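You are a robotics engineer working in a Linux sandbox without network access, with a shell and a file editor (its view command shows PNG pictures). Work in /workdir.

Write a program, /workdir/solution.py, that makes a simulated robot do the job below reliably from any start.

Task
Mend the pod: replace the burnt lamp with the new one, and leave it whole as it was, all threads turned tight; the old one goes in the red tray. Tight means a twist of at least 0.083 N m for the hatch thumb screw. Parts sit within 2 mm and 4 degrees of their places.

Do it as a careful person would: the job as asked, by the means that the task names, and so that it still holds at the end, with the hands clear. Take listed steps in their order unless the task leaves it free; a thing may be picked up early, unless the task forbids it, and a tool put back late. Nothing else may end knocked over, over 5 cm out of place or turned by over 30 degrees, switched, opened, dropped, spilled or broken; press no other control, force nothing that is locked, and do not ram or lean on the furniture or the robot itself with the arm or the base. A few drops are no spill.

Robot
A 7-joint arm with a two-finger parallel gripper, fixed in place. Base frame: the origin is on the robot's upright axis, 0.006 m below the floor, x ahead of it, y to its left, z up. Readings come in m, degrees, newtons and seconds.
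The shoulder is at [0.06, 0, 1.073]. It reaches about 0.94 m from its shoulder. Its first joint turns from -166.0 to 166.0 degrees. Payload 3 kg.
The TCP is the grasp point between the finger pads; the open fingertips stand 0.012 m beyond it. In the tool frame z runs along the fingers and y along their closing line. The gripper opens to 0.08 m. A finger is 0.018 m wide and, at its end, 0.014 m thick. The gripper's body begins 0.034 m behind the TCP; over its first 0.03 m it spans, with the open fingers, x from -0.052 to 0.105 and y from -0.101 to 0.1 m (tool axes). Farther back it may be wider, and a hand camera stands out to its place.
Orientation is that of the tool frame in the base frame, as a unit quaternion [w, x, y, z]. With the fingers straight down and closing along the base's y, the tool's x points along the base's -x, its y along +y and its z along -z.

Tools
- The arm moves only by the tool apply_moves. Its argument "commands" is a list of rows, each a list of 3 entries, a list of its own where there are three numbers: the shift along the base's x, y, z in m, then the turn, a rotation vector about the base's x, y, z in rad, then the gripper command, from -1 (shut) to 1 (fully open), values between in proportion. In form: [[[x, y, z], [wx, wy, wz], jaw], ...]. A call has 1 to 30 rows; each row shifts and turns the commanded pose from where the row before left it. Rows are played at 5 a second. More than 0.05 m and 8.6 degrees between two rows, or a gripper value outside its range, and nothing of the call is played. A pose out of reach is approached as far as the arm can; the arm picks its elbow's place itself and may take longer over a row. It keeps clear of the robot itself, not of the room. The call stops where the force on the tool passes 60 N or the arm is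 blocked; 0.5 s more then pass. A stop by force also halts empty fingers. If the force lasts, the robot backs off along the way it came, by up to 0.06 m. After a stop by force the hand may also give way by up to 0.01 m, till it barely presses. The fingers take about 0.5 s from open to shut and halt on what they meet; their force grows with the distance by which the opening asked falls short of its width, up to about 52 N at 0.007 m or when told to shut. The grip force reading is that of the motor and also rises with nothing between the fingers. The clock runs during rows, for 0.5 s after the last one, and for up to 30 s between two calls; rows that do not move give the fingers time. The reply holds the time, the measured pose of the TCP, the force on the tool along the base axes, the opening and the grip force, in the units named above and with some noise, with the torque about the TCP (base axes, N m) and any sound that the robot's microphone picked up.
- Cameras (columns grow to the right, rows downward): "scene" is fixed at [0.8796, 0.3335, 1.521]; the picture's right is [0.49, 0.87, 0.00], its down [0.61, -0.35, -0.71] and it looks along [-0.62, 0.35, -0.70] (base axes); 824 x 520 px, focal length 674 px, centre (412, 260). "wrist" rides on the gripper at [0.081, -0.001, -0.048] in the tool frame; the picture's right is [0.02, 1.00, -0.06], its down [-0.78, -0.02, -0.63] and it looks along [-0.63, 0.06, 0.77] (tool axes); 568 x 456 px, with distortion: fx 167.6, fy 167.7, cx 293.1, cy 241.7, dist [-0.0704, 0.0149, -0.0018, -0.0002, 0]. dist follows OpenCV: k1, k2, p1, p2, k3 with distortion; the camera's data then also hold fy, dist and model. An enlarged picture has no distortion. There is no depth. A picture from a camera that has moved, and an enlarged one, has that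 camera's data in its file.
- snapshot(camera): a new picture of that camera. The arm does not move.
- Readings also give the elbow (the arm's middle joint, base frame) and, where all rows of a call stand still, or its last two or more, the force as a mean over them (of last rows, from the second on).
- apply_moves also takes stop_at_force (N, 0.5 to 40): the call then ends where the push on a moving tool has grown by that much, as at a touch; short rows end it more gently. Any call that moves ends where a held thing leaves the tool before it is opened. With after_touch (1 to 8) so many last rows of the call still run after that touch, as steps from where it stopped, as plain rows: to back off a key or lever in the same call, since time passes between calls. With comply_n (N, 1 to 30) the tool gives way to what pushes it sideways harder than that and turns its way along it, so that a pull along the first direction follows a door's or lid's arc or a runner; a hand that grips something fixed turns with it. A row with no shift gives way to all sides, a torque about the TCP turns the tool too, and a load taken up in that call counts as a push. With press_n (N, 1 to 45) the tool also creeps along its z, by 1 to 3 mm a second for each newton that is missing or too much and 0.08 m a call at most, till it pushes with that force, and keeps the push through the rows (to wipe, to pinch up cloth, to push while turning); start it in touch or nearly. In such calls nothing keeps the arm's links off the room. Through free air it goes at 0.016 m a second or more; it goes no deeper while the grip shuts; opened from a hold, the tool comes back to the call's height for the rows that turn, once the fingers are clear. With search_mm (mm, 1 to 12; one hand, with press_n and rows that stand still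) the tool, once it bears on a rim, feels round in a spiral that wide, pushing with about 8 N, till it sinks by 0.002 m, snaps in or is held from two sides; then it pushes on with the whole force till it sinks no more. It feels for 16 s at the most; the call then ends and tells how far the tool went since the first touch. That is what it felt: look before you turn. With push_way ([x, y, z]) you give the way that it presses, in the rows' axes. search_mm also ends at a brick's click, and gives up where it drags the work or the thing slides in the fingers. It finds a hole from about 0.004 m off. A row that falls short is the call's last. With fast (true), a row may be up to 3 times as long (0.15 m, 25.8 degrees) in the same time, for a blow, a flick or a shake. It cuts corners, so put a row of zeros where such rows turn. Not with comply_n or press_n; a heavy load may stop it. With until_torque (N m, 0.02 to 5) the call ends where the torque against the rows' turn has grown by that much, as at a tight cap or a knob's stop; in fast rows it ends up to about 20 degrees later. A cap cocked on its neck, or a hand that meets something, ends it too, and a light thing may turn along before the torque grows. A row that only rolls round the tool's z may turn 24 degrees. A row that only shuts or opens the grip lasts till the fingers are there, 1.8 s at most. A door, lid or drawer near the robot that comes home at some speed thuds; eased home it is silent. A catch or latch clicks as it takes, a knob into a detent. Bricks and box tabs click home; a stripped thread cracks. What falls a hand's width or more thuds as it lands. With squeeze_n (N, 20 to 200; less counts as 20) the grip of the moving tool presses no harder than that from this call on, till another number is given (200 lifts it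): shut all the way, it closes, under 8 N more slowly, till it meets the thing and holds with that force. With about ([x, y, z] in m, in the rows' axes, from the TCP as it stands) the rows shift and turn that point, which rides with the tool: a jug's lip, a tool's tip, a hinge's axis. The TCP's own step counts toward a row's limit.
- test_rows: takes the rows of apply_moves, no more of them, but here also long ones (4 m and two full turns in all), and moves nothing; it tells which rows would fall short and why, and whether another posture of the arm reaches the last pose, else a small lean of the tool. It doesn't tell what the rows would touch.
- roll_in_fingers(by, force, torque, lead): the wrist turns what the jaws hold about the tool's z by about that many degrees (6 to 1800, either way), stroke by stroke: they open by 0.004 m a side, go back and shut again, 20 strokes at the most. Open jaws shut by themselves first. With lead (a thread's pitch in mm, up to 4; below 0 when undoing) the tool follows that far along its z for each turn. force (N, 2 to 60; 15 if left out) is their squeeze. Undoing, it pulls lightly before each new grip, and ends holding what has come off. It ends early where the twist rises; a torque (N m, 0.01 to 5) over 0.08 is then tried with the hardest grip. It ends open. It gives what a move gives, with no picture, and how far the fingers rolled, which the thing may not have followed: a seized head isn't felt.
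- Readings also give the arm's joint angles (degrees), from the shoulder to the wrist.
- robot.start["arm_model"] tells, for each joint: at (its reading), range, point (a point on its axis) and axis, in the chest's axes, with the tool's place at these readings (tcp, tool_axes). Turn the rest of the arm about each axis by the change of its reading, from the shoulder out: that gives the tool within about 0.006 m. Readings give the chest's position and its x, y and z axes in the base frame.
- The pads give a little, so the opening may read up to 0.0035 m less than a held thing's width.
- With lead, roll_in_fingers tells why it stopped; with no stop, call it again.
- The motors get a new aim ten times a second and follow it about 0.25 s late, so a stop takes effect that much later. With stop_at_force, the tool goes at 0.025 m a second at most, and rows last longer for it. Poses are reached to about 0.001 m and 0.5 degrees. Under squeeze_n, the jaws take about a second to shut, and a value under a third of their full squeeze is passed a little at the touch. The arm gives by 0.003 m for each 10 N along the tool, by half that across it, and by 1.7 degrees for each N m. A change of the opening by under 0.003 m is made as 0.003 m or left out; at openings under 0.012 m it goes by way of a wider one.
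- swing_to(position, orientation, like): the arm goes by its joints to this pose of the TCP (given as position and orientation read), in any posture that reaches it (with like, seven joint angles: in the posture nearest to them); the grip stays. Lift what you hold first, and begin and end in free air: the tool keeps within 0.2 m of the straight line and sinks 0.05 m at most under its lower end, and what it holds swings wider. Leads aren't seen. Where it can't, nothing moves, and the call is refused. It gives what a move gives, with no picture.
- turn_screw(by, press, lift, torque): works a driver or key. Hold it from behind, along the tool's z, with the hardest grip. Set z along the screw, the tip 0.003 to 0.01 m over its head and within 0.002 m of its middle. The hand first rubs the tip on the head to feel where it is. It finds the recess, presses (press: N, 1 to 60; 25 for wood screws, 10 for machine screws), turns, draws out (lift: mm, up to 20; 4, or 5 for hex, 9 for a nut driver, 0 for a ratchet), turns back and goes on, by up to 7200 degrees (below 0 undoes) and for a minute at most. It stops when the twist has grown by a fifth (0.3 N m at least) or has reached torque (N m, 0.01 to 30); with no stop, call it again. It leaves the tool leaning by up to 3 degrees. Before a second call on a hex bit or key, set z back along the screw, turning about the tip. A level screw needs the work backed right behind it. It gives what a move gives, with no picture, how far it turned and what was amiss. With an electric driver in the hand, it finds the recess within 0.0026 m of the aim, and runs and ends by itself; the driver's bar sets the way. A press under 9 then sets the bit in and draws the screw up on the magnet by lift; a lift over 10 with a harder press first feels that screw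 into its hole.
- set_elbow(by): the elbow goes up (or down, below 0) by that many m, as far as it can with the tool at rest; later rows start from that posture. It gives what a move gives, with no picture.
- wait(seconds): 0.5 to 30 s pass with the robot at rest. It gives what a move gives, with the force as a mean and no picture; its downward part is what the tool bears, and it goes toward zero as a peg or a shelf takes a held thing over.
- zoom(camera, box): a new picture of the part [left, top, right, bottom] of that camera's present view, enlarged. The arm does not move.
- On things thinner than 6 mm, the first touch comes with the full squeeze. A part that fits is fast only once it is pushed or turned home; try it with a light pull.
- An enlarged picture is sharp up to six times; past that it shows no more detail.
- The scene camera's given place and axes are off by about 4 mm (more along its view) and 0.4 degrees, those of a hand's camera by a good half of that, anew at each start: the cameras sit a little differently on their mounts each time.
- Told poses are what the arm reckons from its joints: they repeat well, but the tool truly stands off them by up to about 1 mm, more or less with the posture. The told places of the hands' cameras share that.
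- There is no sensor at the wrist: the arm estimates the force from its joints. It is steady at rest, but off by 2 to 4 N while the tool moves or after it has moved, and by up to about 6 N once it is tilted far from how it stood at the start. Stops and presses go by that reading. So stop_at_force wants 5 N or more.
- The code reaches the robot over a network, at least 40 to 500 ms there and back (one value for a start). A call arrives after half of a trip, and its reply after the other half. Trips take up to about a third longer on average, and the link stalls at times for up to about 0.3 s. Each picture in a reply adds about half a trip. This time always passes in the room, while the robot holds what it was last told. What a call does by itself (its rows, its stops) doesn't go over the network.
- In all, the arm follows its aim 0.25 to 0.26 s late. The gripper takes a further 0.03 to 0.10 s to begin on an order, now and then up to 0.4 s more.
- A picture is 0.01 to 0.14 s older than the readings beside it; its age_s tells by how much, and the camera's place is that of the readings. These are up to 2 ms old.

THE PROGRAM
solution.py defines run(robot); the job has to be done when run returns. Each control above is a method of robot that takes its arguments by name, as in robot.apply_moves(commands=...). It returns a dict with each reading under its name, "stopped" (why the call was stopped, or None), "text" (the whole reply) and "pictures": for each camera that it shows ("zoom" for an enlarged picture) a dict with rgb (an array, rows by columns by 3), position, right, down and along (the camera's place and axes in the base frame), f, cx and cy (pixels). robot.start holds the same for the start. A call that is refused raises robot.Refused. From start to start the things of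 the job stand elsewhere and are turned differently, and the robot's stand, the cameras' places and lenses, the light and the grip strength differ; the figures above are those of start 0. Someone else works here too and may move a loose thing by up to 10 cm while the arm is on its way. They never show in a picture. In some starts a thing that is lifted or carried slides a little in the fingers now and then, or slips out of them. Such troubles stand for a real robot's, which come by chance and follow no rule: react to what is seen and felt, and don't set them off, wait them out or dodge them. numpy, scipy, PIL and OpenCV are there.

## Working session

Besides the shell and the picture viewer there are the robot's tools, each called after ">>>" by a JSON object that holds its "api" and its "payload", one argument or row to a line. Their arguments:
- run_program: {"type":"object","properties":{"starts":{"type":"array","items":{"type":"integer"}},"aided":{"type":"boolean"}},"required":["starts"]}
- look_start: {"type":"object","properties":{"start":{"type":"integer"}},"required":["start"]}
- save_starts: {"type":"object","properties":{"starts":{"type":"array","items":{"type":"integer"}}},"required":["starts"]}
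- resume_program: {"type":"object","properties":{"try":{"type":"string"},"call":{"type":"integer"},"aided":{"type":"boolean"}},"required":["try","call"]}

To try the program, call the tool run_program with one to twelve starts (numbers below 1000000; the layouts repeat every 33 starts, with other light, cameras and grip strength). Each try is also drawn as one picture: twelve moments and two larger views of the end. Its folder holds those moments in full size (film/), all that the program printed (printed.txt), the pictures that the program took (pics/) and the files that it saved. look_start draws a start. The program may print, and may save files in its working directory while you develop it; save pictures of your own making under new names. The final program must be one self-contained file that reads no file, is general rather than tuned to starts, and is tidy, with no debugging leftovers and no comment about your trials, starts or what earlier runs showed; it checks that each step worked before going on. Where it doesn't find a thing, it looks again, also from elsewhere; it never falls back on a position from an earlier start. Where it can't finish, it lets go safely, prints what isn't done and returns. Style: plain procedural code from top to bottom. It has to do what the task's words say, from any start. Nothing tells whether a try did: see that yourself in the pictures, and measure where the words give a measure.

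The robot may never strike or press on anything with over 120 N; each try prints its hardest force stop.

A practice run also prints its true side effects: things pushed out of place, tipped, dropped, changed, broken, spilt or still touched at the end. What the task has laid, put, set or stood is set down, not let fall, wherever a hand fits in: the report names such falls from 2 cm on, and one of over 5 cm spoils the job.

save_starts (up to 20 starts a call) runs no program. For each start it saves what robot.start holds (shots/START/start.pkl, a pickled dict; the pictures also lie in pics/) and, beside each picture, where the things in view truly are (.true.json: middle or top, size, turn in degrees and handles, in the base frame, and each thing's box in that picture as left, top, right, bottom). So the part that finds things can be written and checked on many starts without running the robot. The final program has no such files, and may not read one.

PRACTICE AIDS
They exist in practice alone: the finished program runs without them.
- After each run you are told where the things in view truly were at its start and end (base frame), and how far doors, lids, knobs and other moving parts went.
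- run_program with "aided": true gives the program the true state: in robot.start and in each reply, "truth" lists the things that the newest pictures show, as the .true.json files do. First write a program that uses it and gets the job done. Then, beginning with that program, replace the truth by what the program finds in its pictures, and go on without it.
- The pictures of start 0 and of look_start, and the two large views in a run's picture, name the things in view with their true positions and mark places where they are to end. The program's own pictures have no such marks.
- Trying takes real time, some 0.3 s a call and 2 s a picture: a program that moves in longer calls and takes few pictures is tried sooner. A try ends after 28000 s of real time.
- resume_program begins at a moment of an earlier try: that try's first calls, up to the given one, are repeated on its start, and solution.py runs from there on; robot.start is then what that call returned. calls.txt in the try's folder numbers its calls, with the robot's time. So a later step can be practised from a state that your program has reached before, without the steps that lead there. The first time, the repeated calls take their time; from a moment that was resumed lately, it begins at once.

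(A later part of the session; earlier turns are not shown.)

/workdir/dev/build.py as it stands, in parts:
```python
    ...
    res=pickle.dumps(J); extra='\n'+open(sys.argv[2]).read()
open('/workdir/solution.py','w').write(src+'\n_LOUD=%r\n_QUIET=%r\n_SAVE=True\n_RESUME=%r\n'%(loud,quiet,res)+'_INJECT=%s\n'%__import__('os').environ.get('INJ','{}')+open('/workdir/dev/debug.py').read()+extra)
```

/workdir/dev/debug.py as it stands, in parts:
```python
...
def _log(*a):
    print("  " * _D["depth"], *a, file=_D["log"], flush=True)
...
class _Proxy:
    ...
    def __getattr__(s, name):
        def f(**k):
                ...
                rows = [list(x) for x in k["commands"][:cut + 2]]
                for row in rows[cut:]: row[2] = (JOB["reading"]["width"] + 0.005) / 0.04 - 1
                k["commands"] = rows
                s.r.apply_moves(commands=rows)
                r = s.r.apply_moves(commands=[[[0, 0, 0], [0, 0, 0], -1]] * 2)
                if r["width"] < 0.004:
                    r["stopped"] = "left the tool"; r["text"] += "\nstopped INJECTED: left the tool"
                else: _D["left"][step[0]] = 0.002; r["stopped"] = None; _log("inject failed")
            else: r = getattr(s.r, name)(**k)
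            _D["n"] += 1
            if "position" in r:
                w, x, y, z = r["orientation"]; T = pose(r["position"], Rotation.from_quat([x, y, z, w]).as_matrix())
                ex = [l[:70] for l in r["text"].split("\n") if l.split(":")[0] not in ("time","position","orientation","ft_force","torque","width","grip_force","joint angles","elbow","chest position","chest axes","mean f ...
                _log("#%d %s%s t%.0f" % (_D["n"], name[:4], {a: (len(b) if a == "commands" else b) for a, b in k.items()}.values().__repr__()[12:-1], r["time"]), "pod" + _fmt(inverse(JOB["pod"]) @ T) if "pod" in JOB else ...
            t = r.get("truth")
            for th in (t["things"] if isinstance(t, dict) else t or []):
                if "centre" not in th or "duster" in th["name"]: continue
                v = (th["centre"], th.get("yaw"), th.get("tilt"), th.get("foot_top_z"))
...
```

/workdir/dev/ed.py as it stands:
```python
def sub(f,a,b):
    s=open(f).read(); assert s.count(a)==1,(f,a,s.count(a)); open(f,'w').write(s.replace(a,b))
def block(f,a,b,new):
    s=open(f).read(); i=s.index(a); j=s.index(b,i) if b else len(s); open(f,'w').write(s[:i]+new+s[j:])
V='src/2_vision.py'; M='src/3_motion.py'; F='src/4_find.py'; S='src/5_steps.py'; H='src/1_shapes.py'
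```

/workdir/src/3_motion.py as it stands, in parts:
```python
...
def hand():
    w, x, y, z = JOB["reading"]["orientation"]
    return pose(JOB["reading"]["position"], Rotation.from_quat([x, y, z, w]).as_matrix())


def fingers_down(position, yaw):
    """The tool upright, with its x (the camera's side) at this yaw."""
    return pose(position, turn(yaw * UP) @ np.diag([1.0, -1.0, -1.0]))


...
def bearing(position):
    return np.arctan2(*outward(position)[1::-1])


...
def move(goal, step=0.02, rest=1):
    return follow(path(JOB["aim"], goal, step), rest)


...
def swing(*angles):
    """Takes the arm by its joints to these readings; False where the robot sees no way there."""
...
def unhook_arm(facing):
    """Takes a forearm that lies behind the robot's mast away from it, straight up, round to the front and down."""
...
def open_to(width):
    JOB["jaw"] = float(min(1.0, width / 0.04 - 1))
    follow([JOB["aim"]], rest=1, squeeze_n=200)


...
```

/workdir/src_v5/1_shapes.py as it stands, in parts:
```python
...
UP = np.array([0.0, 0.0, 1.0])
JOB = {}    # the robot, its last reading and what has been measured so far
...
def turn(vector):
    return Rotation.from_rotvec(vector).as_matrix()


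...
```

```bash
cd /workdir && python - <<'EOF'
exec(open('dev/ed.py').read())
block(M,'def unhook_arm(facing):','def open_to(width):','''def unhook_arm(ready):
    """Takes a forearm that lies behind the robot's mast away from it, up, round to the front and down to a posture."""
    for degrees, radius in (135, 0.48), (160, 0.46):
        move(fingers_down(JOB["shoulder"] + radius * turn(np.radians(degrees) * UP)[:, 0], np.radians(degrees - 160)))
    for shoulder, elbow, wrist in (-30, 140, 70), (-40, 100, 110), (-25, 50, 100), (-15, 35, 40):
        swing(160, shoulder, 15, elbow, 0, wrist, -20)
    for angles in np.linspace((ready[0], -15, 0, 35, 0, 40, -20), ready, 4, endpoint=False):
        swing(*angles)
    return swing(*ready)


def square_arm():
    """Brings an elbow that stands out sideways into line with the shoulder and the hand."""
    ready = min(90, np.degrees(bearing(hand()[:3, 3]))), -10, 0, 125, 0, 65, -20
    return abs(JOB["reading"]["joint angles"][2]) < 20 or swing(*ready) or unhook_arm(ready)


''')
EOF
python - <<'EOF'
s=open('/workdir/dev/debug.py').read()
s=s.replace("            else: r = getattr(s.r, name)(**k)\n","""            else:
                try: r = getattr(s.r, name)(**k)
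                except s.r.Refused as e:
                    _log("REFUSED", name, k.get("like"), e); raise
""")
open('/workdir/dev/debug.py','w').write(s)
EOF
INJ='{"stop":"undo_screw"}' python dev/build.py
```

```text
(no output)
```

>>> {"api": "run_program", "payload": {
  "starts": [67,319,3393],
  "aided": true
}}

```text
start 67: the program ran to its end; ended at 66 s after 32 calls; force stops 0; side effects: none; picture: runs/048_start67/film.png
truly, at the start (base frame, m): pod hatch middle [0.224, 0.686, 0.818], turned -12.0 degrees; new lamp middle [0.372, 0.694, 0.755], turned 135.0 degrees; hatch thumb screw middle [0.262, 0.678, 0.824], turned -12.0 degrees; red tray top [-0.01, 0.717, 0.753], turned -101.0 degrees
truly, at the end (base frame, m): pod hatch middle [0.224, 0.686, 0.818], turned -12.0 degrees; new lamp middle [0.372, 0.694, 0.755], turned 135.0 degrees; hatch thumb screw middle [0.262, 0.678, 0.824], turned -12.0 degrees; red tray top [-0.01, 0.717, 0.753], turned -101.0 degrees; engine pod middle [0.22, 0.687, 0.787], turned -12.0 degrees; engine pod board middle [0.212, 0.672, 0.751], turned 2.0 degrees; engine pod leaflet middle [0.185, 0.967, 0.873], turned 13.0 degrees; red tray middle [-0.01, 0.717, 0.757], turned -101.0 degrees
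Not done: undo the thumb screw; take the hatch off; put the burnt lamp in the red tray; fit the new lamp; put the hatch back; tighten the thumb screw
calls 31 sim 66 cpu 7

start 319: the program ran to its end; ended at 68 s after 32 calls; force stops 0; side effects: none; picture: runs/048_start319/film.png
truly, at the start (base frame, m): pod hatch middle [0.212, 0.732, 0.821], turned -7.0 degrees; new lamp middle [0.417, 0.566, 0.752], turned -146.0 degrees; hatch thumb screw middle [0.249, 0.727, 0.828], turned 73.0 degrees; red tray top [0.001, 0.739, 0.759], turned -29.0 degrees
truly, at the end (base frame, m): pod hatch middle [0.212, 0.732, 0.821], turned -7.0 degrees; new lamp middle [0.417, 0.566, 0.752], turned -146.0 degrees; hatch thumb screw middle [0.249, 0.727, 0.828], turned 73.0 degrees; red tray top [0.001, 0.739, 0.759], turned -29.0 degrees; engine pod middle [0.208, 0.732, 0.791], turned -7.0 degrees; engine pod board middle [0.211, 0.7, 0.758], turned 0.0 degrees; engine pod leaflet middle [0.242, 0.989, 0.878], turned -1.0 degrees; red tray middle [0.001, 0.739, 0.764], turned -29.0 degrees
Not done: undo the thumb screw; take the hatch off; put the burnt lamp in the red tray; fit the new lamp; put the hatch back; tighten the thumb screw
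calls 31 sim 68 cpu 7

start 3393: the program ran to its end; ended at 63 s after 32 calls; force stops 0; side effects: none; picture: runs/048_start3393/film.png
truly, at the start (base frame, m): pod hatch middle [0.217, 0.688, 0.816], turned 12.0 degrees; new lamp middle [0.396, 0.757, 0.756], turned -165.0 degrees; hatch thumb screw middle [0.253, 0.696, 0.823], turned 12.0 degrees; red tray top [-0.003, 0.738, 0.754], turned 139.0 degrees
truly, at the end (base frame, m): pod hatch middle [0.217, 0.688, 0.816], turned 12.0 degrees; new lamp middle [0.396, 0.757, 0.756], turned -165.0 degrees; hatch thumb screw middle [0.253, 0.696, 0.823], turned 12.0 degrees; red tray top [-0.003, 0.738, 0.754], turned 139.0 degrees; engine pod middle [0.212, 0.688, 0.786], turned 12.0 degrees; engine pod board middle [0.208, 0.689, 0.752], turned -3.0 degrees; engine pod leaflet middle [0.291, 0.958, 0.873], turned -16.0 degrees; red tray middle [-0.003, 0.738, 0.757], turned 139.0 degrees
Not done: undo the thumb screw; take the hatch off; put the burnt lamp in the red tray; fit the new lamp; put the hatch back; tighten the thumb screw
calls 31 sim 63 cpu 7
```

```bash
cd /workdir && grep -h REFUSED runs/048*/log.txt; python dev/build.py
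```

```text
 REFUSED swing_to [90.0, -10.0, 0.0, 125.0, 0.0, 65.0, -20.0] it found no way there; nothing moved
 REFUSED swing_to [90.0, -10.0, 0.0, 125.0, 0.0, 65.0, -20.0] it found no way there; nothing moved
 REFUSED swing_to [90.0, -10.0, 0.0, 125.0, 0.0, 65.0, -20.0] it found no way there; nothing moved
```

>>> {"api": "run_program", "payload": {
  "starts": [67,3393,400,401,402,403,404,405,406,407,408,409],
  "aided": true
}}

```text
start 67: the program ran to its end; ended at 1011 s after 380 calls; force stops 0; side effects: none; picture: runs/049_start67/film.png
truly, at the start (base frame, m): pod hatch middle [0.224, 0.686, 0.818], turned -12.0 degrees; new lamp middle [0.372, 0.694, 0.755], turned 135.0 degrees; hatch thumb screw middle [0.262, 0.678, 0.824], turned -12.0 degrees; red tray top [-0.01, 0.717, 0.753], turned -101.0 degrees
truly, at the end (base frame, m): pod hatch middle [0.226, 0.696, 0.818], turned -12.0 degrees; hatch thumb screw middle [0.263, 0.687, 0.824], turned 83.0 degrees; burnt lamp middle [-0.011, 0.727, 0.759], turned -39.0 degrees; red tray top [-0.011, 0.726, 0.753], turned -99.0 degrees; engine pod middle [0.221, 0.696, 0.787], turned -12.0 degrees; engine pod board middle [0.212, 0.688, 0.751], turned 4.0 degrees; engine pod leaflet middle [0.185, 0.967, 0.873], turned 13.0 degrees; red tray middle [-0.011, 0.726, 0.757], turned -99.0 degrees
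The pod is mended.
calls 379 sim 1011 cpu 39

start 3393: the program ran to its end; ended at 858 s after 350 calls; force stops 0; side effects: none; picture: runs/049_start3393/film.png
truly, at the start (base frame, m): pod hatch middle [0.217, 0.688, 0.816], turned 12.0 degrees; new lamp middle [0.396, 0.757, 0.756], turned -165.0 degrees; hatch thumb screw middle [0.253, 0.696, 0.823], turned 12.0 degrees; red tray top [-0.003, 0.738, 0.754], turned 139.0 degrees
truly, at the end (base frame, m): pod hatch middle [0.217, 0.689, 0.816], turned 11.0 degrees; hatch thumb screw middle [0.253, 0.696, 0.823], turned 50.0 degrees; burnt lamp middle [-0.004, 0.738, 0.76], turned 10.0 degrees; red tray top [-0.003, 0.74, 0.754], turned 139.0 degrees; engine pod middle [0.212, 0.688, 0.786], turned 11.0 degrees; engine pod board middle [0.207, 0.69, 0.752], turned -3.0 degrees; engine pod leaflet middle [0.291, 0.958, 0.873], turned -16.0 degrees; red tray middle [-0.003, 0.74, 0.757], turned 139.0 degrees
The pod is mended.
calls 349 sim 858 cpu 30

start 400: the program ran to its end; ended at 841 s after 330 calls; force stops 0; side effects: none; picture: runs/049_start400/film.png
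truly, at the start (base frame, m): pod hatch middle [0.306, 0.699, 0.823], turned -23.0 degrees; new lamp middle [0.505, 0.597, 0.761], turned -76.0 degrees; hatch thumb screw middle [0.342, 0.684, 0.829], turned -23.0 degrees; red tray top [0.096, 0.772, 0.759], turned 20.0 degrees; red tray middle [0.096, 0.772, 0.763], turned 20.0 degrees; engine pod middle [0.302, 0.701, 0.792], turned -23.0 degrees; engine pod board middle [0.317, 0.696, 0.757], turned -6.0 degrees
truly, at the end (base frame, m): pod hatch middle [0.311, 0.699, 0.823], turned -26.0 degrees; hatch thumb screw middle [0.345, 0.682, 0.829], turned 9.0 degrees; burnt lamp middle [0.097, 0.777, 0.765], turned 30.0 degrees; red tray top [0.097, 0.777, 0.759], turned 20.0 degrees; engine pod middle [0.307, 0.701, 0.792], turned -26.0 degrees; engine pod board middle [0.318, 0.7, 0.757], turned -6.0 degrees; engine pod leaflet middle [0.378, 0.928, 0.879], turned -7.0 degrees; red tray middle [0.097, 0.777, 0.763], turned 20.0 degrees
The pod is mended.
calls 330 sim 841 cpu 19

start 401: the program ran to its end; ended at 808 s after 330 calls; force stops 1, the hardest at 60 N; side effects: none; picture: runs/049_start401/film.png
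truly, at the start (base frame, m): pod hatch middle [0.332, 0.693, 0.829], turned -3.0 degrees; new lamp middle [0.47, 0.559, 0.756], turned 119.0 degrees; hatch thumb screw middle [0.371, 0.691, 0.836], turned 168.0 degrees; red tray top [0.08, 0.742, 0.763], turned -10.0 degrees
truly, at the end (base frame, m): pod hatch middle [0.336, 0.693, 0.829], turned -4.0 degrees; hatch thumb screw middle [0.375, 0.691, 0.835], turned 8.0 degrees; burnt lamp middle [0.081, 0.743, 0.77], turned 40.0 degrees; red tray top [0.081, 0.743, 0.763], turned -10.0 degrees; engine pod middle [0.331, 0.694, 0.797], turned -4.0 degrees; engine pod board middle [0.349, 0.696, 0.762], turned -3.0 degrees; red tray middle [0.081, 0.743, 0.767], turned -10.0 degrees; engine pod leaflet middle [0.35, 1.036, 0.882], turned 8.0 degrees
The pod is mended.
calls 330 sim 808 cpu 18

start 402: the program ran to its end; ended at 802 s after 319 calls; force stops 0; side effects: none; picture: runs/049_start402/film.png
truly, at the start (base frame, m): pod hatch middle [0.247, 0.672, 0.819], turned -18.0 degrees; new lamp middle [0.372, 0.549, 0.758], turned 159.0 degrees; hatch thumb screw middle [0.283, 0.66, 0.826], turned 177.0 degrees; red tray top [-0.015, 0.719, 0.755], turned 137.0 degrees; red tray middle [-0.015, 0.719, 0.759], turned 137.0 degrees
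truly, at the end (base frame, m): pod hatch middle [0.248, 0.673, 0.819], turned -19.0 degrees; hatch thumb screw middle [0.284, 0.66, 0.825], turned 113.0 degrees; burnt lamp middle [-0.014, 0.718, 0.762], turned -30.0 degrees; red tray top [-0.014, 0.72, 0.755], turned 137.0 degrees; engine pod middle [0.244, 0.674, 0.788], turned -18.0 degrees; engine pod board middle [0.227, 0.659, 0.754], turned -3.0 degrees; engine pod leaflet middle [0.184, 0.946, 0.876], turned 1.0 degrees; red tray middle [-0.014, 0.72, 0.759], turned 137.0 degrees
The pod is mended.
calls 319 sim 802 cpu 23

start 403: the program ran to its end; ended at 762 s after 294 calls; force stops 0; side effects: none; picture: runs/049_start403/film.png
truly, at the start (base frame, m): pod hatch middle [0.637, 0.428, 0.823], turned -42.0 degrees; new lamp middle [0.711, 0.161, 0.754], turned -109.0 degrees; hatch thumb screw middle [0.664, 0.404, 0.83], turned -86.0 degrees; red tray top [0.505, 0.591, 0.762], turned 13.0 degrees; engine pod middle [0.634, 0.431, 0.793], turned -42.0 degrees; engine pod board middle [0.628, 0.42, 0.76], turned -40.0 degrees
truly, at the end (base frame, m): pod hatch middle [0.637, 0.428, 0.823], turned -42.0 degrees; hatch thumb screw middle [0.664, 0.403, 0.829], turned 28.0 degrees; burnt lamp middle [0.504, 0.59, 0.768], turned -20.0 degrees; red tray top [0.506, 0.592, 0.762], turned 13.0 degrees; engine pod middle [0.634, 0.43, 0.793], turned -42.0 degrees; engine pod board middle [0.629, 0.42, 0.76], turned -40.0 degrees; engine pod leaflet middle [0.83, 0.637, 0.881], turned -57.0 degrees; red tray middle [0.506, 0.592, 0.765], turned 13.0 degrees
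The pod is mended.
calls 294 sim 762 cpu 18

start 404: the program ran to its end; ended at 732 s after 305 calls; force stops 0; side effects: none; picture: runs/049_start404/film.png
truly, at the start (base frame, m): pod hatch middle [0.272, 0.67, 0.809], turned 9.0 degrees; new lamp middle [0.427, 0.523, 0.742], turned -1.0 degrees; hatch thumb screw middle [0.308, 0.676, 0.816], turned 48.0 degrees; red tray top [0.013, 0.676, 0.748], turned 75.0 degrees
truly, at the end (base frame, m): pod hatch middle [0.272, 0.669, 0.809], turned 11.0 degrees; hatch thumb screw middle [0.308, 0.675, 0.815], turned 154.0 degrees; burnt lamp middle [0.012, 0.678, 0.754], turned 0.0 degrees; red tray top [0.013, 0.678, 0.748], turned 76.0 degrees; engine pod middle [0.268, 0.668, 0.779], turned 11.0 degrees; engine pod board middle [0.243, 0.655, 0.747], turned 2.0 degrees; red tray middle [0.013, 0.678, 0.752], turned 76.0 degrees; engine pod leaflet middle [0.148, 0.983, 0.868], turned -2.0 degrees
The pod is mended.
calls 305 sim 732 cpu 23

start 405: the program ran to its end; ended at 696 s after 297 calls; force stops 0; side effects: none; picture: runs/049_start405/film.png
truly, at the start (base frame, m): pod hatch middle [0.364, 0.716, 0.821], turned 14.0 degrees; new lamp middle [0.53, 0.573, 0.761], turned 75.0 degrees; hatch thumb screw middle [0.4, 0.725, 0.828], turned -173.0 degrees; red tray top [0.171, 0.751, 0.759], turned 137.0 degrees
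truly, at the end (base frame, m): pod hatch middle [0.368, 0.715, 0.821], turned 9.0 degrees; hatch thumb screw middle [0.404, 0.721, 0.827], turned 162.0 degrees; burnt lamp middle [0.168, 0.755, 0.765], turned 10.0 degrees; red tray top [0.172, 0.756, 0.759], turned 137.0 degrees; engine pod middle [0.363, 0.714, 0.791], turned 9.0 degrees; engine pod board middle [0.378, 0.695, 0.757], turned -3.0 degrees; engine pod leaflet middle [0.288, 0.955, 0.878], turned -8.0 degrees; red tray middle [0.172, 0.756, 0.763], turned 137.0 degrees
The pod is mended.
calls 297 sim 696 cpu 18

start 406: the program ran to its end; ended at 870 s after 339 calls; force stops 0; side effects: none; picture: runs/049_start406/film.png
truly, at the start (base frame, m): pod hatch middle [0.38, 0.625, 0.815], turned 3.0 degrees; new lamp middle [0.567, 0.468, 0.746], turned 43.0 degrees; hatch thumb screw middle [0.417, 0.627, 0.823], turned 9.0 degrees; red tray top [0.166, 0.709, 0.753], turned -157.0 degrees
truly, at the end (base frame, m): pod hatch middle [0.381, 0.622, 0.815], turned 2.0 degrees; hatch thumb screw middle [0.418, 0.624, 0.821], turned 147.0 degrees; burnt lamp middle [0.167, 0.711, 0.759], turned 10.0 degrees; red tray top [0.168, 0.71, 0.753], turned -157.0 degrees; engine pod middle [0.377, 0.622, 0.785], turned 3.0 degrees; engine pod board middle [0.381, 0.628, 0.751], turned -6.0 degrees; red tray middle [0.168, 0.71, 0.757], turned -157.0 degrees; engine pod leaflet middle [0.301, 0.934, 0.873], turned -10.0 degrees
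The pod is mended.
calls 339 sim 869 cpu 23

start 407: the program ran to its end; ended at 774 s after 337 calls; force stops 0; side effects: none; picture: runs/049_start407/film.png
truly, at the start (base frame, m): pod hatch middle [0.38, 0.537, 0.825], turned -37.0 degrees; new lamp middle [0.556, 0.313, 0.762], turned 97.0 degrees; hatch thumb screw middle [0.411, 0.514, 0.832], turned -159.0 degrees; red tray top [0.237, 0.726, 0.76], turned -154.0 degrees; engine pod middle [0.377, 0.539, 0.794], turned -37.0 degrees; engine pod board middle [0.362, 0.511, 0.758], turned -46.0 degrees
truly, at the end (base frame, m): pod hatch middle [0.381, 0.535, 0.825], turned -38.0 degrees; hatch thumb screw middle [0.411, 0.511, 0.831], turned -62.0 degrees; burnt lamp middle [0.235, 0.726, 0.767], turned -30.0 degrees; red tray top [0.237, 0.727, 0.76], turned -154.0 degrees; engine pod middle [0.377, 0.538, 0.794], turned -38.0 degrees; engine pod board middle [0.363, 0.512, 0.758], turned -46.0 degrees; engine pod leaflet middle [0.622, 0.717, 0.88], turned -40.0 degrees; red tray middle [0.237, 0.727, 0.764], turned -154.0 degrees
The pod is mended.
calls 337 sim 774 cpu 21

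start 408: the program ran to its end; ended at 864 s after 355 calls; force stops 1, the hardest at 60 N; side effects: none; picture: runs/049_start408/film.png
truly, at the start (base frame, m): pod hatch middle [0.631, 0.42, 0.81], turned -42.0 degrees; new lamp middle [0.716, 0.242, 0.749], turned -162.0 degrees; hatch thumb screw middle [0.659, 0.395, 0.817], turned -120.0 degrees; red tray top [0.458, 0.585, 0.746], turned 50.0 degrees
truly, at the end (base frame, m): pod hatch middle [0.633, 0.419, 0.81], turned -44.0 degrees; hatch thumb screw middle [0.659, 0.392, 0.816], turned 92.0 degrees; burnt lamp middle [0.46, 0.586, 0.753], turned -81.0 degrees; red tray top [0.46, 0.586, 0.746], turned 50.0 degrees; engine pod middle [0.629, 0.422, 0.779], turned -44.0 degrees; engine pod board middle [0.632, 0.404, 0.745], turned -39.0 degrees; engine pod leaflet middle [0.84, 0.62, 0.866], turned -23.0 degrees; red tray middle [0.46, 0.586, 0.75], turned 50.0 degrees
The pod is mended.
calls 355 sim 864 cpu 30

start 409: the program ran to its end; ended at 914 s after 329 calls; force stops 0; side effects: none; picture: runs/049_start409/film.png
truly, at the start (base frame, m): pod hatch middle [0.265, 0.674, 0.823], turned 20.0 degrees; new lamp middle [0.517, 0.643, 0.762], turned -11.0 degrees; hatch thumb screw middle [0.301, 0.687, 0.829], turned 177.0 degrees; red tray top [0.036, 0.701, 0.76], turned -75.0 degrees; engine pod middle [0.261, 0.673, 0.792], turned 20.0 degrees; engine pod board middle [0.279, 0.673, 0.758], turned 7.0 degrees; red tray middle [0.036, 0.701, 0.764], turned -75.0 degrees
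truly, at the end (base frame, m): pod hatch middle [0.267, 0.674, 0.823], turned 19.0 degrees; hatch thumb screw middle [0.302, 0.687, 0.829], turned 87.0 degrees; burnt lamp middle [0.037, 0.702, 0.766], turned 20.0 degrees; red tray top [0.037, 0.702, 0.76], turned -75.0 degrees; engine pod middle [0.262, 0.673, 0.792], turned 20.0 degrees; engine pod board middle [0.28, 0.673, 0.758], turned 7.0 degrees; engine pod leaflet middle [0.27, 0.944, 0.879], turned 17.0 degrees; red tray middle [0.037, 0.702, 0.764], turned -75.0 degrees
The pod is mended.
calls 329 sim 914 cpu 22
```

View /workdir/runs/049_start401/film.png

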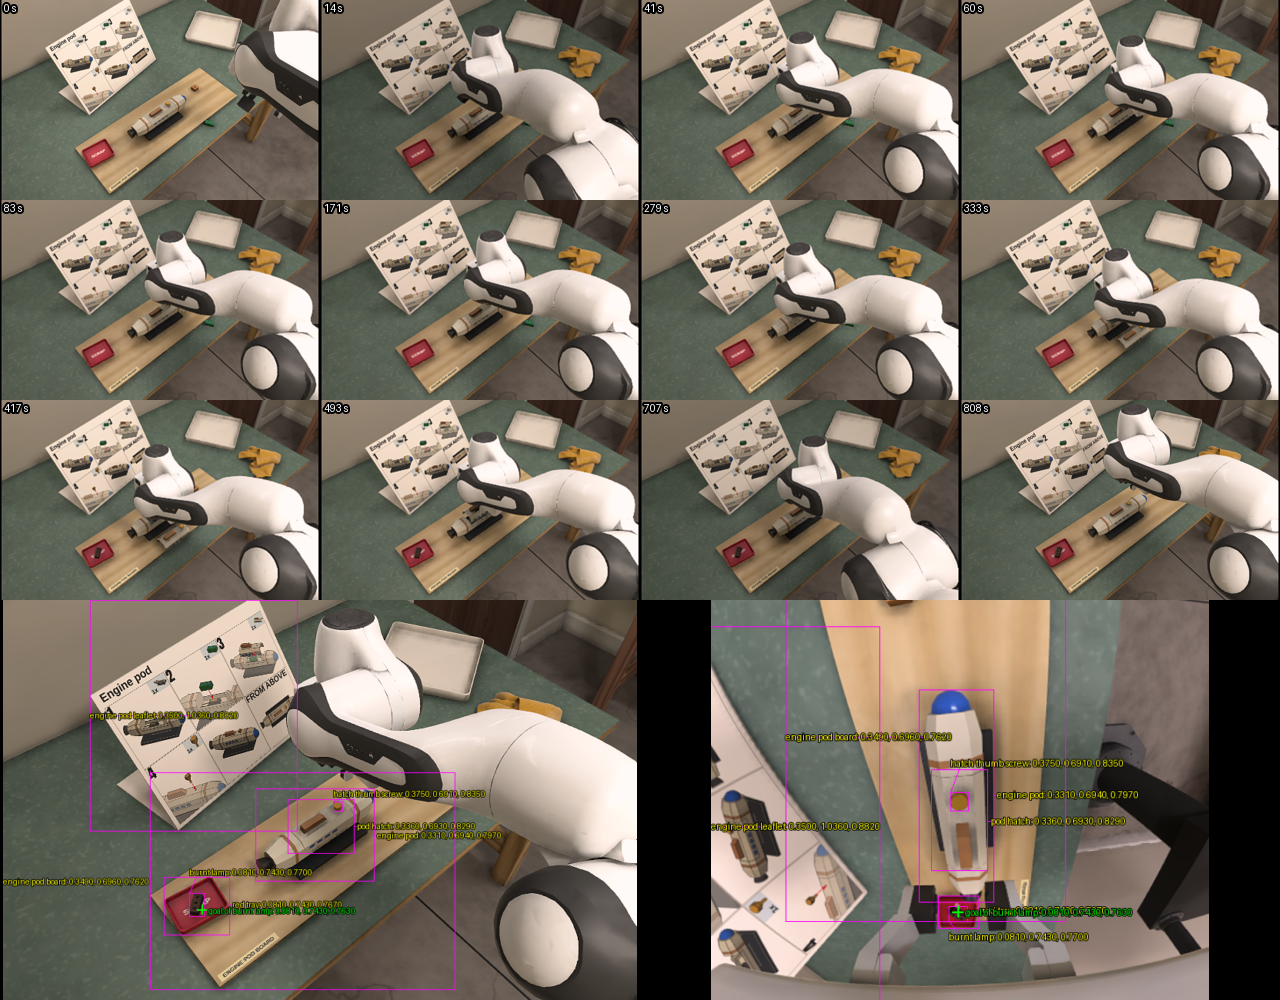

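```bash
cd /workdir && python dev/ev.py '049*' | cut -c1-250; dev/lg 049_start401 '> tighten_screw' '< tighten_screw' 'fit[0-9]' | cut -c1-250
```

```text
049_start67 twF pop #186 grip=False #186 pick_lamp=None #203 touch(grip) snap low[-7.9 0.1 15.1] h5.7 h3.2 h1.1 h0.2 twT h0.4 | pick_lamp3 find_lamp5 | The pod is mended. / calls 379 sim 1011 cpu 39
049_start400 twT twF pop snap low[-7.2 -0.5 14.1] h4.4 h1.9 h0.2 twT h0.3 |  | The pod is mended. / calls 330 sim 841 cpu 19
049_start401 twF pop snap #187 STOP push_home stopped in row 2: the force on the tool passed its limit at 60 N (the  #233 lower_hatch=False low[-7.3 0.6 15.7] low[-7.4 0.2 14.1] h5.4 h3.1 h0.7 h0.2 twT h0.2 |  | The pod is mended. / calls 330 sim 808
049_start402 twF pop snap low[-7.7 0.3 14.3] h5.2 h2.5 h0.2 h0.1 twT h0.0 |  | The pod is mended. / calls 319 sim 802 cpu 23
049_start403 twF pop snap low[-6.7 0.1 13.7] h4.7 h2.3 h0.2 twT h0.2 |  | The pod is mended. / calls 294 sim 762 cpu 18
049_start404 twF pop #168 touch(grip) snap low[-7.2 -0.0 12.8] h3.5 h1.3 h-0.2 twT h-0.3 |  | The pod is mended. / calls 305 sim 732 cpu 23
049_start405 twF pop snap low[-7.1 -0.2 14.2] h4.4 h2.0 h0.3 twT h0.3 |  | The pod is mended. / calls 297 sim 696 cpu 18
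049_start406 twT twF pop snap low[-8.2 0.7 13.4] h5.2 h2.6 h0.2 h-0.0 twT h-0.4 |  | The pod is mended. / calls 339 sim 869 cpu 23
049_start407 twF pop #156 pick_lamp=None snap low[-8.1 0.3 13.8] h4.2 h1.9 h0.0 twT h0.2 | pick_lamp3 find_lamp5 | The pod is mended. / calls 337 sim 774 cpu 21
049_start408 twF pop snap #227 STOP push_home stopped in row 6: the force on the tool passed its limit at 60 N (the  low[-7.2 0.2 14.5] h5.1 h2.7 h0.3 h0.1 twT h0.1 | pick_lamp2 find_lamp4 | The pod is mended. / calls 355 sim 864 cpu 30
049_start409 twF pop snap low[-7.8 -0.3 14.4] h5.1 h2.5 h0.1 h0.1 twT h0.1 |  | The pod is mended. / calls 329 sim 914 cpu 22
049_start3393 twF pop #172 pick_lamp=None snap low[-7.1 -0.3 14.9] h4.4 h2.1 h0.3 twF h0.2 | pick_lamp3 find_lamp5 | The pod is mended. / calls 349 sim 858 cpu 30
 > tighten_screw #258
 > reach_screw #258
 #259 appl[2 200] t554 pod[-19.4 -25.1 49.4|51.5 0.4 0.2] F [2.6 1.2 -0.6] T [-0.24 0.2 -0.06] w28.2 q3=42 q7=-140 
 > see_pod #259
 #260 appl[11] t557 pod[-1.0 -1.9 44.7|-0.2 0.7 0.2] F [1.3 -0.4 -0.5] T [-0.03 0.2 0.03] w28.2 q3=32 q7=-95 
 < see_pod True
 < see_screw 0.0054
 #262 appl[4] t558 pod[38.0 -2.0 35.0|-0.2 0.7 0.2] F [0.4 -0.4 -1.8] T [-0.06 -0.03 -0.15] w28.2 q3=32 q7=-98 
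 #263 appl[3] t560 pod[37.7 -0.8 36.3|-0.2 0.3 -0.1] F [1.7 1.1 -0.6] T [-0.15 0.03 -0.02] w28.2 q3=31 q7=-98 
 #264 appl[3] t561 pod[38.6 -0.3 36.2|0.0 0.1 0.2] F [1.1 -0.8 -0.8] T [0.01 0.01 -0.17] w28.2 q3=31 q7=-98 
 #265 appl[3] t562 pod[38.5 -0.3 36.0|0.0 0.1 0.1] F [1.2 -0.7 -0.8] T [-0.01 0.0 -0.16] w28.2 q3=31 q7=-98 
 #266 appl[3] t563 pod[38.5 -0.3 36.0|0.0 0.1 0.1] F [1.2 -0.8 -0.7] T [0.0 0.02 -0.16] w28.2 q3=31 q7=-98 
 #267 appl[8 6] t566 pod[38.3 -0.1 19.5|0.0 -0.2 -0.2] F [1.9 -0.3 -0.3] T [-0.11 0.13 -0.05] w28.2 q3=30 q7=-98 
 < reach_screw 0.0054
 #268 roll[1800.0 0.8 20 0.1] t627 pod[39.0 0.0 18.4|139.9 0.3 0.7] F [2.4 0.6 -1.2] T [-0.1 0.28 -0.1] w25.0 q3=-4 q7=107 ['fingers rolled: 1120.0' 'strokes: 7']
 TRUE hatch thumb screw [0.374 0.69 0.838] -119.0 0 [0.826 0.85]
 > reach_screw #268
 #269 appl[2 200] t628 pod[39.0 0.0 18.4|139.9 0.3 0.7] F [2.5 0.6 -1.2] T [-0.11 0.28 -0.1] w28.2 q3=-4 q7=107 
 > see_pod #269
 #270 appl[30] t634 pod[1.8 0.5 49.5|-14.5 -0.3 -0.2] F [1.4 1.4 -1.0] T [-0.21 0.16 -0.04] w28.2 q3=31 q7=-81 
 #271 appl[5] t636 pod[-0.3 0.9 44.9|0.0 -0.0 -0.1] F [1.5 0.2 -1.4] T [-0.14 0.1 -0.05] w28.2 q3=33 q7=-94 
 < see_pod True
 < see_screw 0.0031
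 #273 appl[5] t638 pod[38.2 0.5 32.6|0.1] F [0.1 0.1 -0.8] T [-0.15 -0.05 -0.08] w28.2 q3=32 q7=-98 
 #274 appl[3] t639 pod[38.2 0.3 33.9|0.1] F [-0.1 0.4 -1.2] T [-0.17 -0.06 -0.06] w28.2 q3=32 q7=-98 
 #275 appl[3] t640 pod[38.1 0.3 33.8|0.1] F [-0.1 0.3 -1.1] T [-0.15 -0.06 -0.06] w28.2 q3=32 q7=-98 
 #276 appl[3] t642 pod[38.2 0.3 33.8|0.1] F [-0.1 0.4 -1.1] T [-0.17 -0.06 -0.07] w28.2 q3=32 q7=-98 
 #277 appl[3] t643 pod[38.9 -0.1 34.1|0.1] F [2.1 0.5 0.1] T [-0.25 0.25 -0.08] w28.2 q3=32 q7=-98 
 #278 appl[9 6] t645 pod[38.3 0.2 17.4|0.1 -0.0 -0.1] F [1.5 -1.3 -0.2] T [0.08 0.12 -0.09] w28.2 q3=31 q7=-98 
 < reach_screw 0.0031
 #279 roll[1758.6194470730516 0.8 20 0.1] t707 pod[40.0 -0.1 14.8|139.4 -0.8 -0.4] F [1.6 0.4 -0.8] T [-0.14 0.14 -0.03] w25.0 q3=-4 q7=107 ['fingers rolled: 1120.0' 'strokes: 7']
 TRUE new lamp [0.321 0.694 0.818] 176.0 0 [0.811 0.824]
 TRUE hatch thumb screw [0.375 0.691 0.836] -160.0 0 [0.824 0.848]
 TRUE burnt lamp [0.081 0.743 0.77] 40.0 0 [0.763 0.776]
 TRUE engine pod [0.332 0.693 0.797] -4.0 0 [0.759 0.835]
 TRUE engine pod board [0.349 0.696 0.762] -3.0 0 [0.75 0.775]
 TRUE red tray [0.082 0.742 0.767] -10.0 0 [0.759 0.775]
 > reach_screw #279
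 #280 appl[2 200] t708 pod[40.0 -0.1 14.8|139.4 -0.8 -0.4] F [1.6 0.3 -0.8] T [-0.14 0.13 -0.02] w27.8 q3=-4 q7=107 
 > see_pod #280
 #281 appl[30] t715 pod[3.3 0.1 50.0|-14.7 -0.2 0.1] F [1.0 0.5 -1.6] T [-0.1 0.01 -0.12] w27.8 q3=31 q7=-81 
 #282 appl[5] t716 pod[0.9 0.5 44.8|-0.1 -0.2 0.1] F [0.9 0.1 -0.9] T [-0.02 0.09 0.02] w27.8 q3=33 q7=-94 
 < see_pod True
 < see_screw 0.0007
 #284 appl[5] t718 pod[38.6 0.5 31.7|-0.1 -0.2 0.1] F [0.0 0.7 -0.8] T [-0.18 -0.05 0.05] w27.8 q3=32 q7=-98 
 #285 appl[3] t720 pod[38.9 0.4 31.0|-0.1 0.1 -0.3] F [1.0 1.0 -1.0] T [-0.19 0.01 0.04] w27.8 q3=32 q7=-98 
 #286 appl[3] t721 pod[39.0 0.4 31.1|-0.1 0.1 -0.3] F [0.9 1.0 -1.1] T [-0.19 0.0 0.02] w27.8 q3=32 q7=-98 
 #287 appl[3] t722 pod[38.4 -0.2 32.2|0.0 0.2 0.5] F [1.4 0.0 -0.2] T [0.04 0.08 0.0] w27.8 q3=32 q7=-98 
 #288 appl[3] t723 pod[38.2 0.0 31.2|-0.1 -0.2 0.1] F [1.2 0.4 -0.5] T [-0.03 0.01 -0.15] w27.8 q3=32 q7=-98 
 #289 appl[9 6] t726 pod[38.7 -0.1 14.9|-0.1 -0.2 0.1] F [2.1 -0.1 -1.6] T [-0.03 0.23 0.05] w27.8 q3=31 q7=-98 
 < reach_screw 0.0007
 #290 roll[694.9519113230559 0.8 20 0.1] t742 pod[38.2 -0.4 15.2|-116.3 -0.1 0.2] F [0.6 0.5 -0.9] T [-0.09 -0.02 -0.01] w25.0 q3=13 q7=11 ['fingers rolled: 155.0' 'strokes: 3' 'stopped: the twist at 
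 TRUE hatch thumb screw [0.375 0.691 0.835] 31.0 0 [0.823 0.847]
 TRUE engine pod [0.331 0.693 0.797] -4.0 0 [0.759 0.835]
 TRUE red tray [0.081 0.742 0.767] -10.0 0 [0.759 0.775]
 > reach_screw #290
 #291 appl[2 200] t743 pod[38.2 -0.4 15.2|-116.3 -0.1 0.2] F [0.7 0.5 -0.9] T [-0.08 -0.01 -0.03] w28.2 q3=13 q7=11 
 > see_pod #291
 #292 appl[21] t748 pod[-0.5 0.2 45.0|0.2 -0.2 0.0] F [1.1 0.2 -1.0] T [-0.22 0.05 0.04] w28.2 q3=32 q7=-95 
 < see_pod True
 < see_screw 0.0002
 #294 appl[9] t751 pod[37.5 0.7 30.5|45.3 0.1 -0.2] F [1.0 1.2 -1.2] T [-0.21 0.0 -0.03] w28.2 q3=38 q7=-141 
 #295 appl[3] t752 pod[37.5 0.7 30.7|45.3 0.1 -0.2] F [1.0 1.2 -1.3] T [-0.2 0.02 -0.04] w28.2 q3=38 q7=-141 
 #296 appl[3] t753 pod[38.2 -0.6 31.0|44.9 0.1 0.1] F [0.9 0.0 -1.9] T [-0.03 0.09 -0.06] w28.2 q3=38 q7=-141 
 #297 appl[3] t754 pod[38.8 0.1 31.0|44.9 0.1 0.1] F [1.2 0.3 -0.6] T [-0.08 0.08 -0.02] w28.2 q3=38 q7=-141 
 #298 appl[3] t756 pod[38.9 0.1 31.0|44.9 0.1 0.1] F [1.3 0.4 -0.6] T [-0.1 0.07 -0.03] w28.2 q3=38 q7=-141 
 #299 appl[9 6] t758 pod[38.4 0.2 14.3|44.9 0.1 0.1] F [0.8 0.2 0.1] T [-0.09 0.08 -0.03] w28.2 q3=37 q7=-141 
 < reach_screw 0.0002
 > twist #299
 #300 appl[2 20] t760 pod[38.3 0.3 14.5|44.9 -0.3 0.1] F [1.9 -0.4 -0.4] T [-0.06 0.13 0.0] w15.0 q3=37 q7=-140 
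 TRUE engine pod [0.331 0.694 0.797] -4.0 0 [0.759 0.835]
 #301 appl[2 200] t761 pod[38.3 0.3 14.5|44.9 -0.3 0.1] F [2.4 -0.6 -0.1] T [-0.13 0.24 -0.06] w14.7 q3=37 q7=-140 
 #302 appl[6 8] t763 pod[38.3 0.3 14.5|44.9 -0.4 0.2] F [0.7 -2.8 7.8] T [-0.23 0.19 -0.03] w14.7 q3=37 q7=-140 
 #303 appl[6 8 0.25] t766 pod[38.5 0.6 14.4|30.5 -0.3 0.2] F [-0.7 -2.3 8.0] T [-0.19 0.15 0.07] w14.7 q3=35 q7=-127 
 TRUE hatch thumb screw [0.375 0.691 0.835] 17.0 0 [0.823 0.847]
 TRUE red tray [0.081 0.743 0.767] -10.0 0 [0.759 0.775]
 TRUE new lamp [0.321 0.695 0.818] 176.0 0 [0.811 0.824]
 #305 appl[6 8 0.25] t768 pod[38.6 0.1 14.4|21.3 -0.3 0.3] F [1.9 -1.5 1.1] T [-0.05 0.25 -0.06] w14.7 q3=34 q7=-118 ['stopped in row 5: the torque grew by the amount asked; the commanded p']
 TRUE hatch thumb screw [0.375 0.691 0.835] 11.0 0 [0.823 0.847]
 TRUE engine pod board [0.349 0.697 0.762] -3.0 0 [0.75 0.775]
 #307 appl[6 8 0.25] t770 pod[38.5 0.0 14.3|20.4 -0.4 0.3] F [1.3 -0.3 0.2] T [-0.06 0.06 -0.08] w14.7 q3=34 q7=-117 ['stopped in row 2: the torque grew by the amount asked; the commanded p']
 TRUE hatch thumb screw [0.375 0.691 0.835] 10.0 0 [0.823 0.847]
 TRUE engine pod board [0.349 0.696 0.762] -3.0 0 [0.75 0.775]
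 #309 appl[6 8 0.25] t771 pod[38.6 0.3 14.3|19.7 -0.4 0.3] F [0.9 2.0 -0.8] T [-0.05 -0.02 -0.1] w14.7 q3=33 q7=-116 ['stopped in row 2: the torque grew by the amount asked; the commanded p']
 TRUE hatch thumb screw [0.375 0.691 0.835] 9.0 0 [0.823 0.847]
 #311 appl[6 8 0.25] t772 pod[38.8 0.4 14.3|18.5 -0.6 0.0] F [-0.1 -0.1 -0.6] T [-0.24 0.02 -0.12] w14.7 q3=33 q7=-115 ['stopped in row 3: the torque grew by the amount asked; the commanded p']
 TRUE hatch thumb screw [0.375 0.691 0.835] 8.0 0 [0.823 0.847]
 TRUE new lamp [0.321 0.694 0.818] 176.0 0 [0.811 0.824]
 #313 appl[6 8 0.25] t773 pod[38.9 0.2 14.3|17.7 -0.6 0.2] F [1.9 -0.9 -0.8] T [-0.04 0.27 -0.08] w14.7 q3=33 q7=-115 ['stopped in row 2: the torque grew by the amount asked; the commanded p']
 TRUE new lamp [0.321 0.695 0.818] 176.0 0 [0.811 0.824]
 TRUE new lamp [0.321 0.694 0.818] 176.0 0 [0.811 0.824]
 #315 appl[6 1] t775 pod[38.7 0.3 14.3|17.9 -0.6 0.2] F [0.9 -2.2 2.6] T [0.09 0.16 0.02] w14.7 q3=33 q7=-115 
 TRUE new lamp [0.321 0.695 0.818] 176.0 0 [0.811 0.824]
 TRUE engine pod board [0.349 0.697 0.762] -3.0 0 [0.75 0.775]
 #316 appl[2 200] t778 pod[38.7 0.2 14.3|17.9 -0.6 0.2] F [1.8 -0.1 -2.0] T [0.01 0.2 -0.03] w22.7 q3=33 q7=-115 
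 TRUE engine pod board [0.349 0.696 0.762] -3.0 0 [0.75 0.775]
 #317 appl[4] t779 pod[38.5 0.3 37.8|17.9 -0.6 0.2] F [0.5 0.6 -0.9] T [-0.08 0.09 -0.09] w22.7 q3=34 q7=-115 
 #318 appl[2 20] t781 pod[38.5 0.3 38.0|17.9 -0.6 0.2] F [0.5 0.5 -0.8] T [-0.07 0.1 -0.08] w0.0 q3=34 q7=-115 
 #319 appl[2 200] t782 pod[38.5 0.3 38.0|17.9 -0.6 0.2] F [0.6 0.5 -0.9] T [-0.08 0.1 -0.09] w23.0 q3=34 q7=-115 
 < twist True
 > reach_screw #319
 #320 appl[2 200] t783 pod[38.5 0.3 38.0|17.9 -0.6 0.2] F [0.6 0.5 -0.9] T [-0.06 0.11 -0.1] w28.2 q3=34 q7=-115 
 > see_pod #320
 #321 appl[7] t785 pod[-0.1 -0.1 43.3|0.2 -0.3 0.0] F [1.4 0.3 -2.1] T [-0.05 0.07 -0.05] w28.2 q3=32 q7=-95 
 < see_pod True
 < see_screw 0.0002
 #323 appl[5] t787 pod[38.2 0.1 29.2|0.2 -0.3 0.0] F [0.2 -0.1 -2.6] T [-0.09 -0.04 -0.07] w28.2 q3=31 q7=-98 
 #324 appl[3] t788 pod[38.8 0.1 30.2|0.2 0.3 -0.0] F [2.0 0.9 -1.8] T [-0.1 0.19 0.05] w28.2 q3=31 q7=-99 
 #325 appl[3] t790 pod[38.8 -0.0 30.1|0.2 0.3 -0.0] F [1.9 1.0 -1.8] T [-0.12 0.18 0.06] w28.2 q3=31 q7=-99 
 #326 appl[3] t791 pod[37.9 -0.1 30.5|0.2 -0.3 0.0] F [1.5 1.0 -1.9] T [-0.12 0.15 0.03] w28.2 q3=31 q7=-98 
 #327 appl[3] t792 pod[37.9 -0.1 30.5|0.2 -0.3 0.0] F [1.6 0.9 -1.9] T [-0.13 0.15 0.05] w28.2 q3=31 q7=-98 
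 #328 appl[8 6] t794 pod[38.1 -0.1 15.0|-0.3 0.1 0.3] F [0.0 0.3 -1.4] T [-0.2 -0.02 -0.02] w28.2 q3=30 q7=-98 
 < reach_screw 0.0002
 #329 roll[466.096661337729 0.8 20 0.1] t806 pod[38.2 -0.1 14.9|-1.6 0.3 -0.0] F [1.6 0.2 -2.1] T [-0.12 0.16 0.04] w25.0 q3=30 q7=-97 ['fingers rolled: 2.0' 'strokes: 2' 'stopped: the twist at the wr
 < tighten_screw True
```

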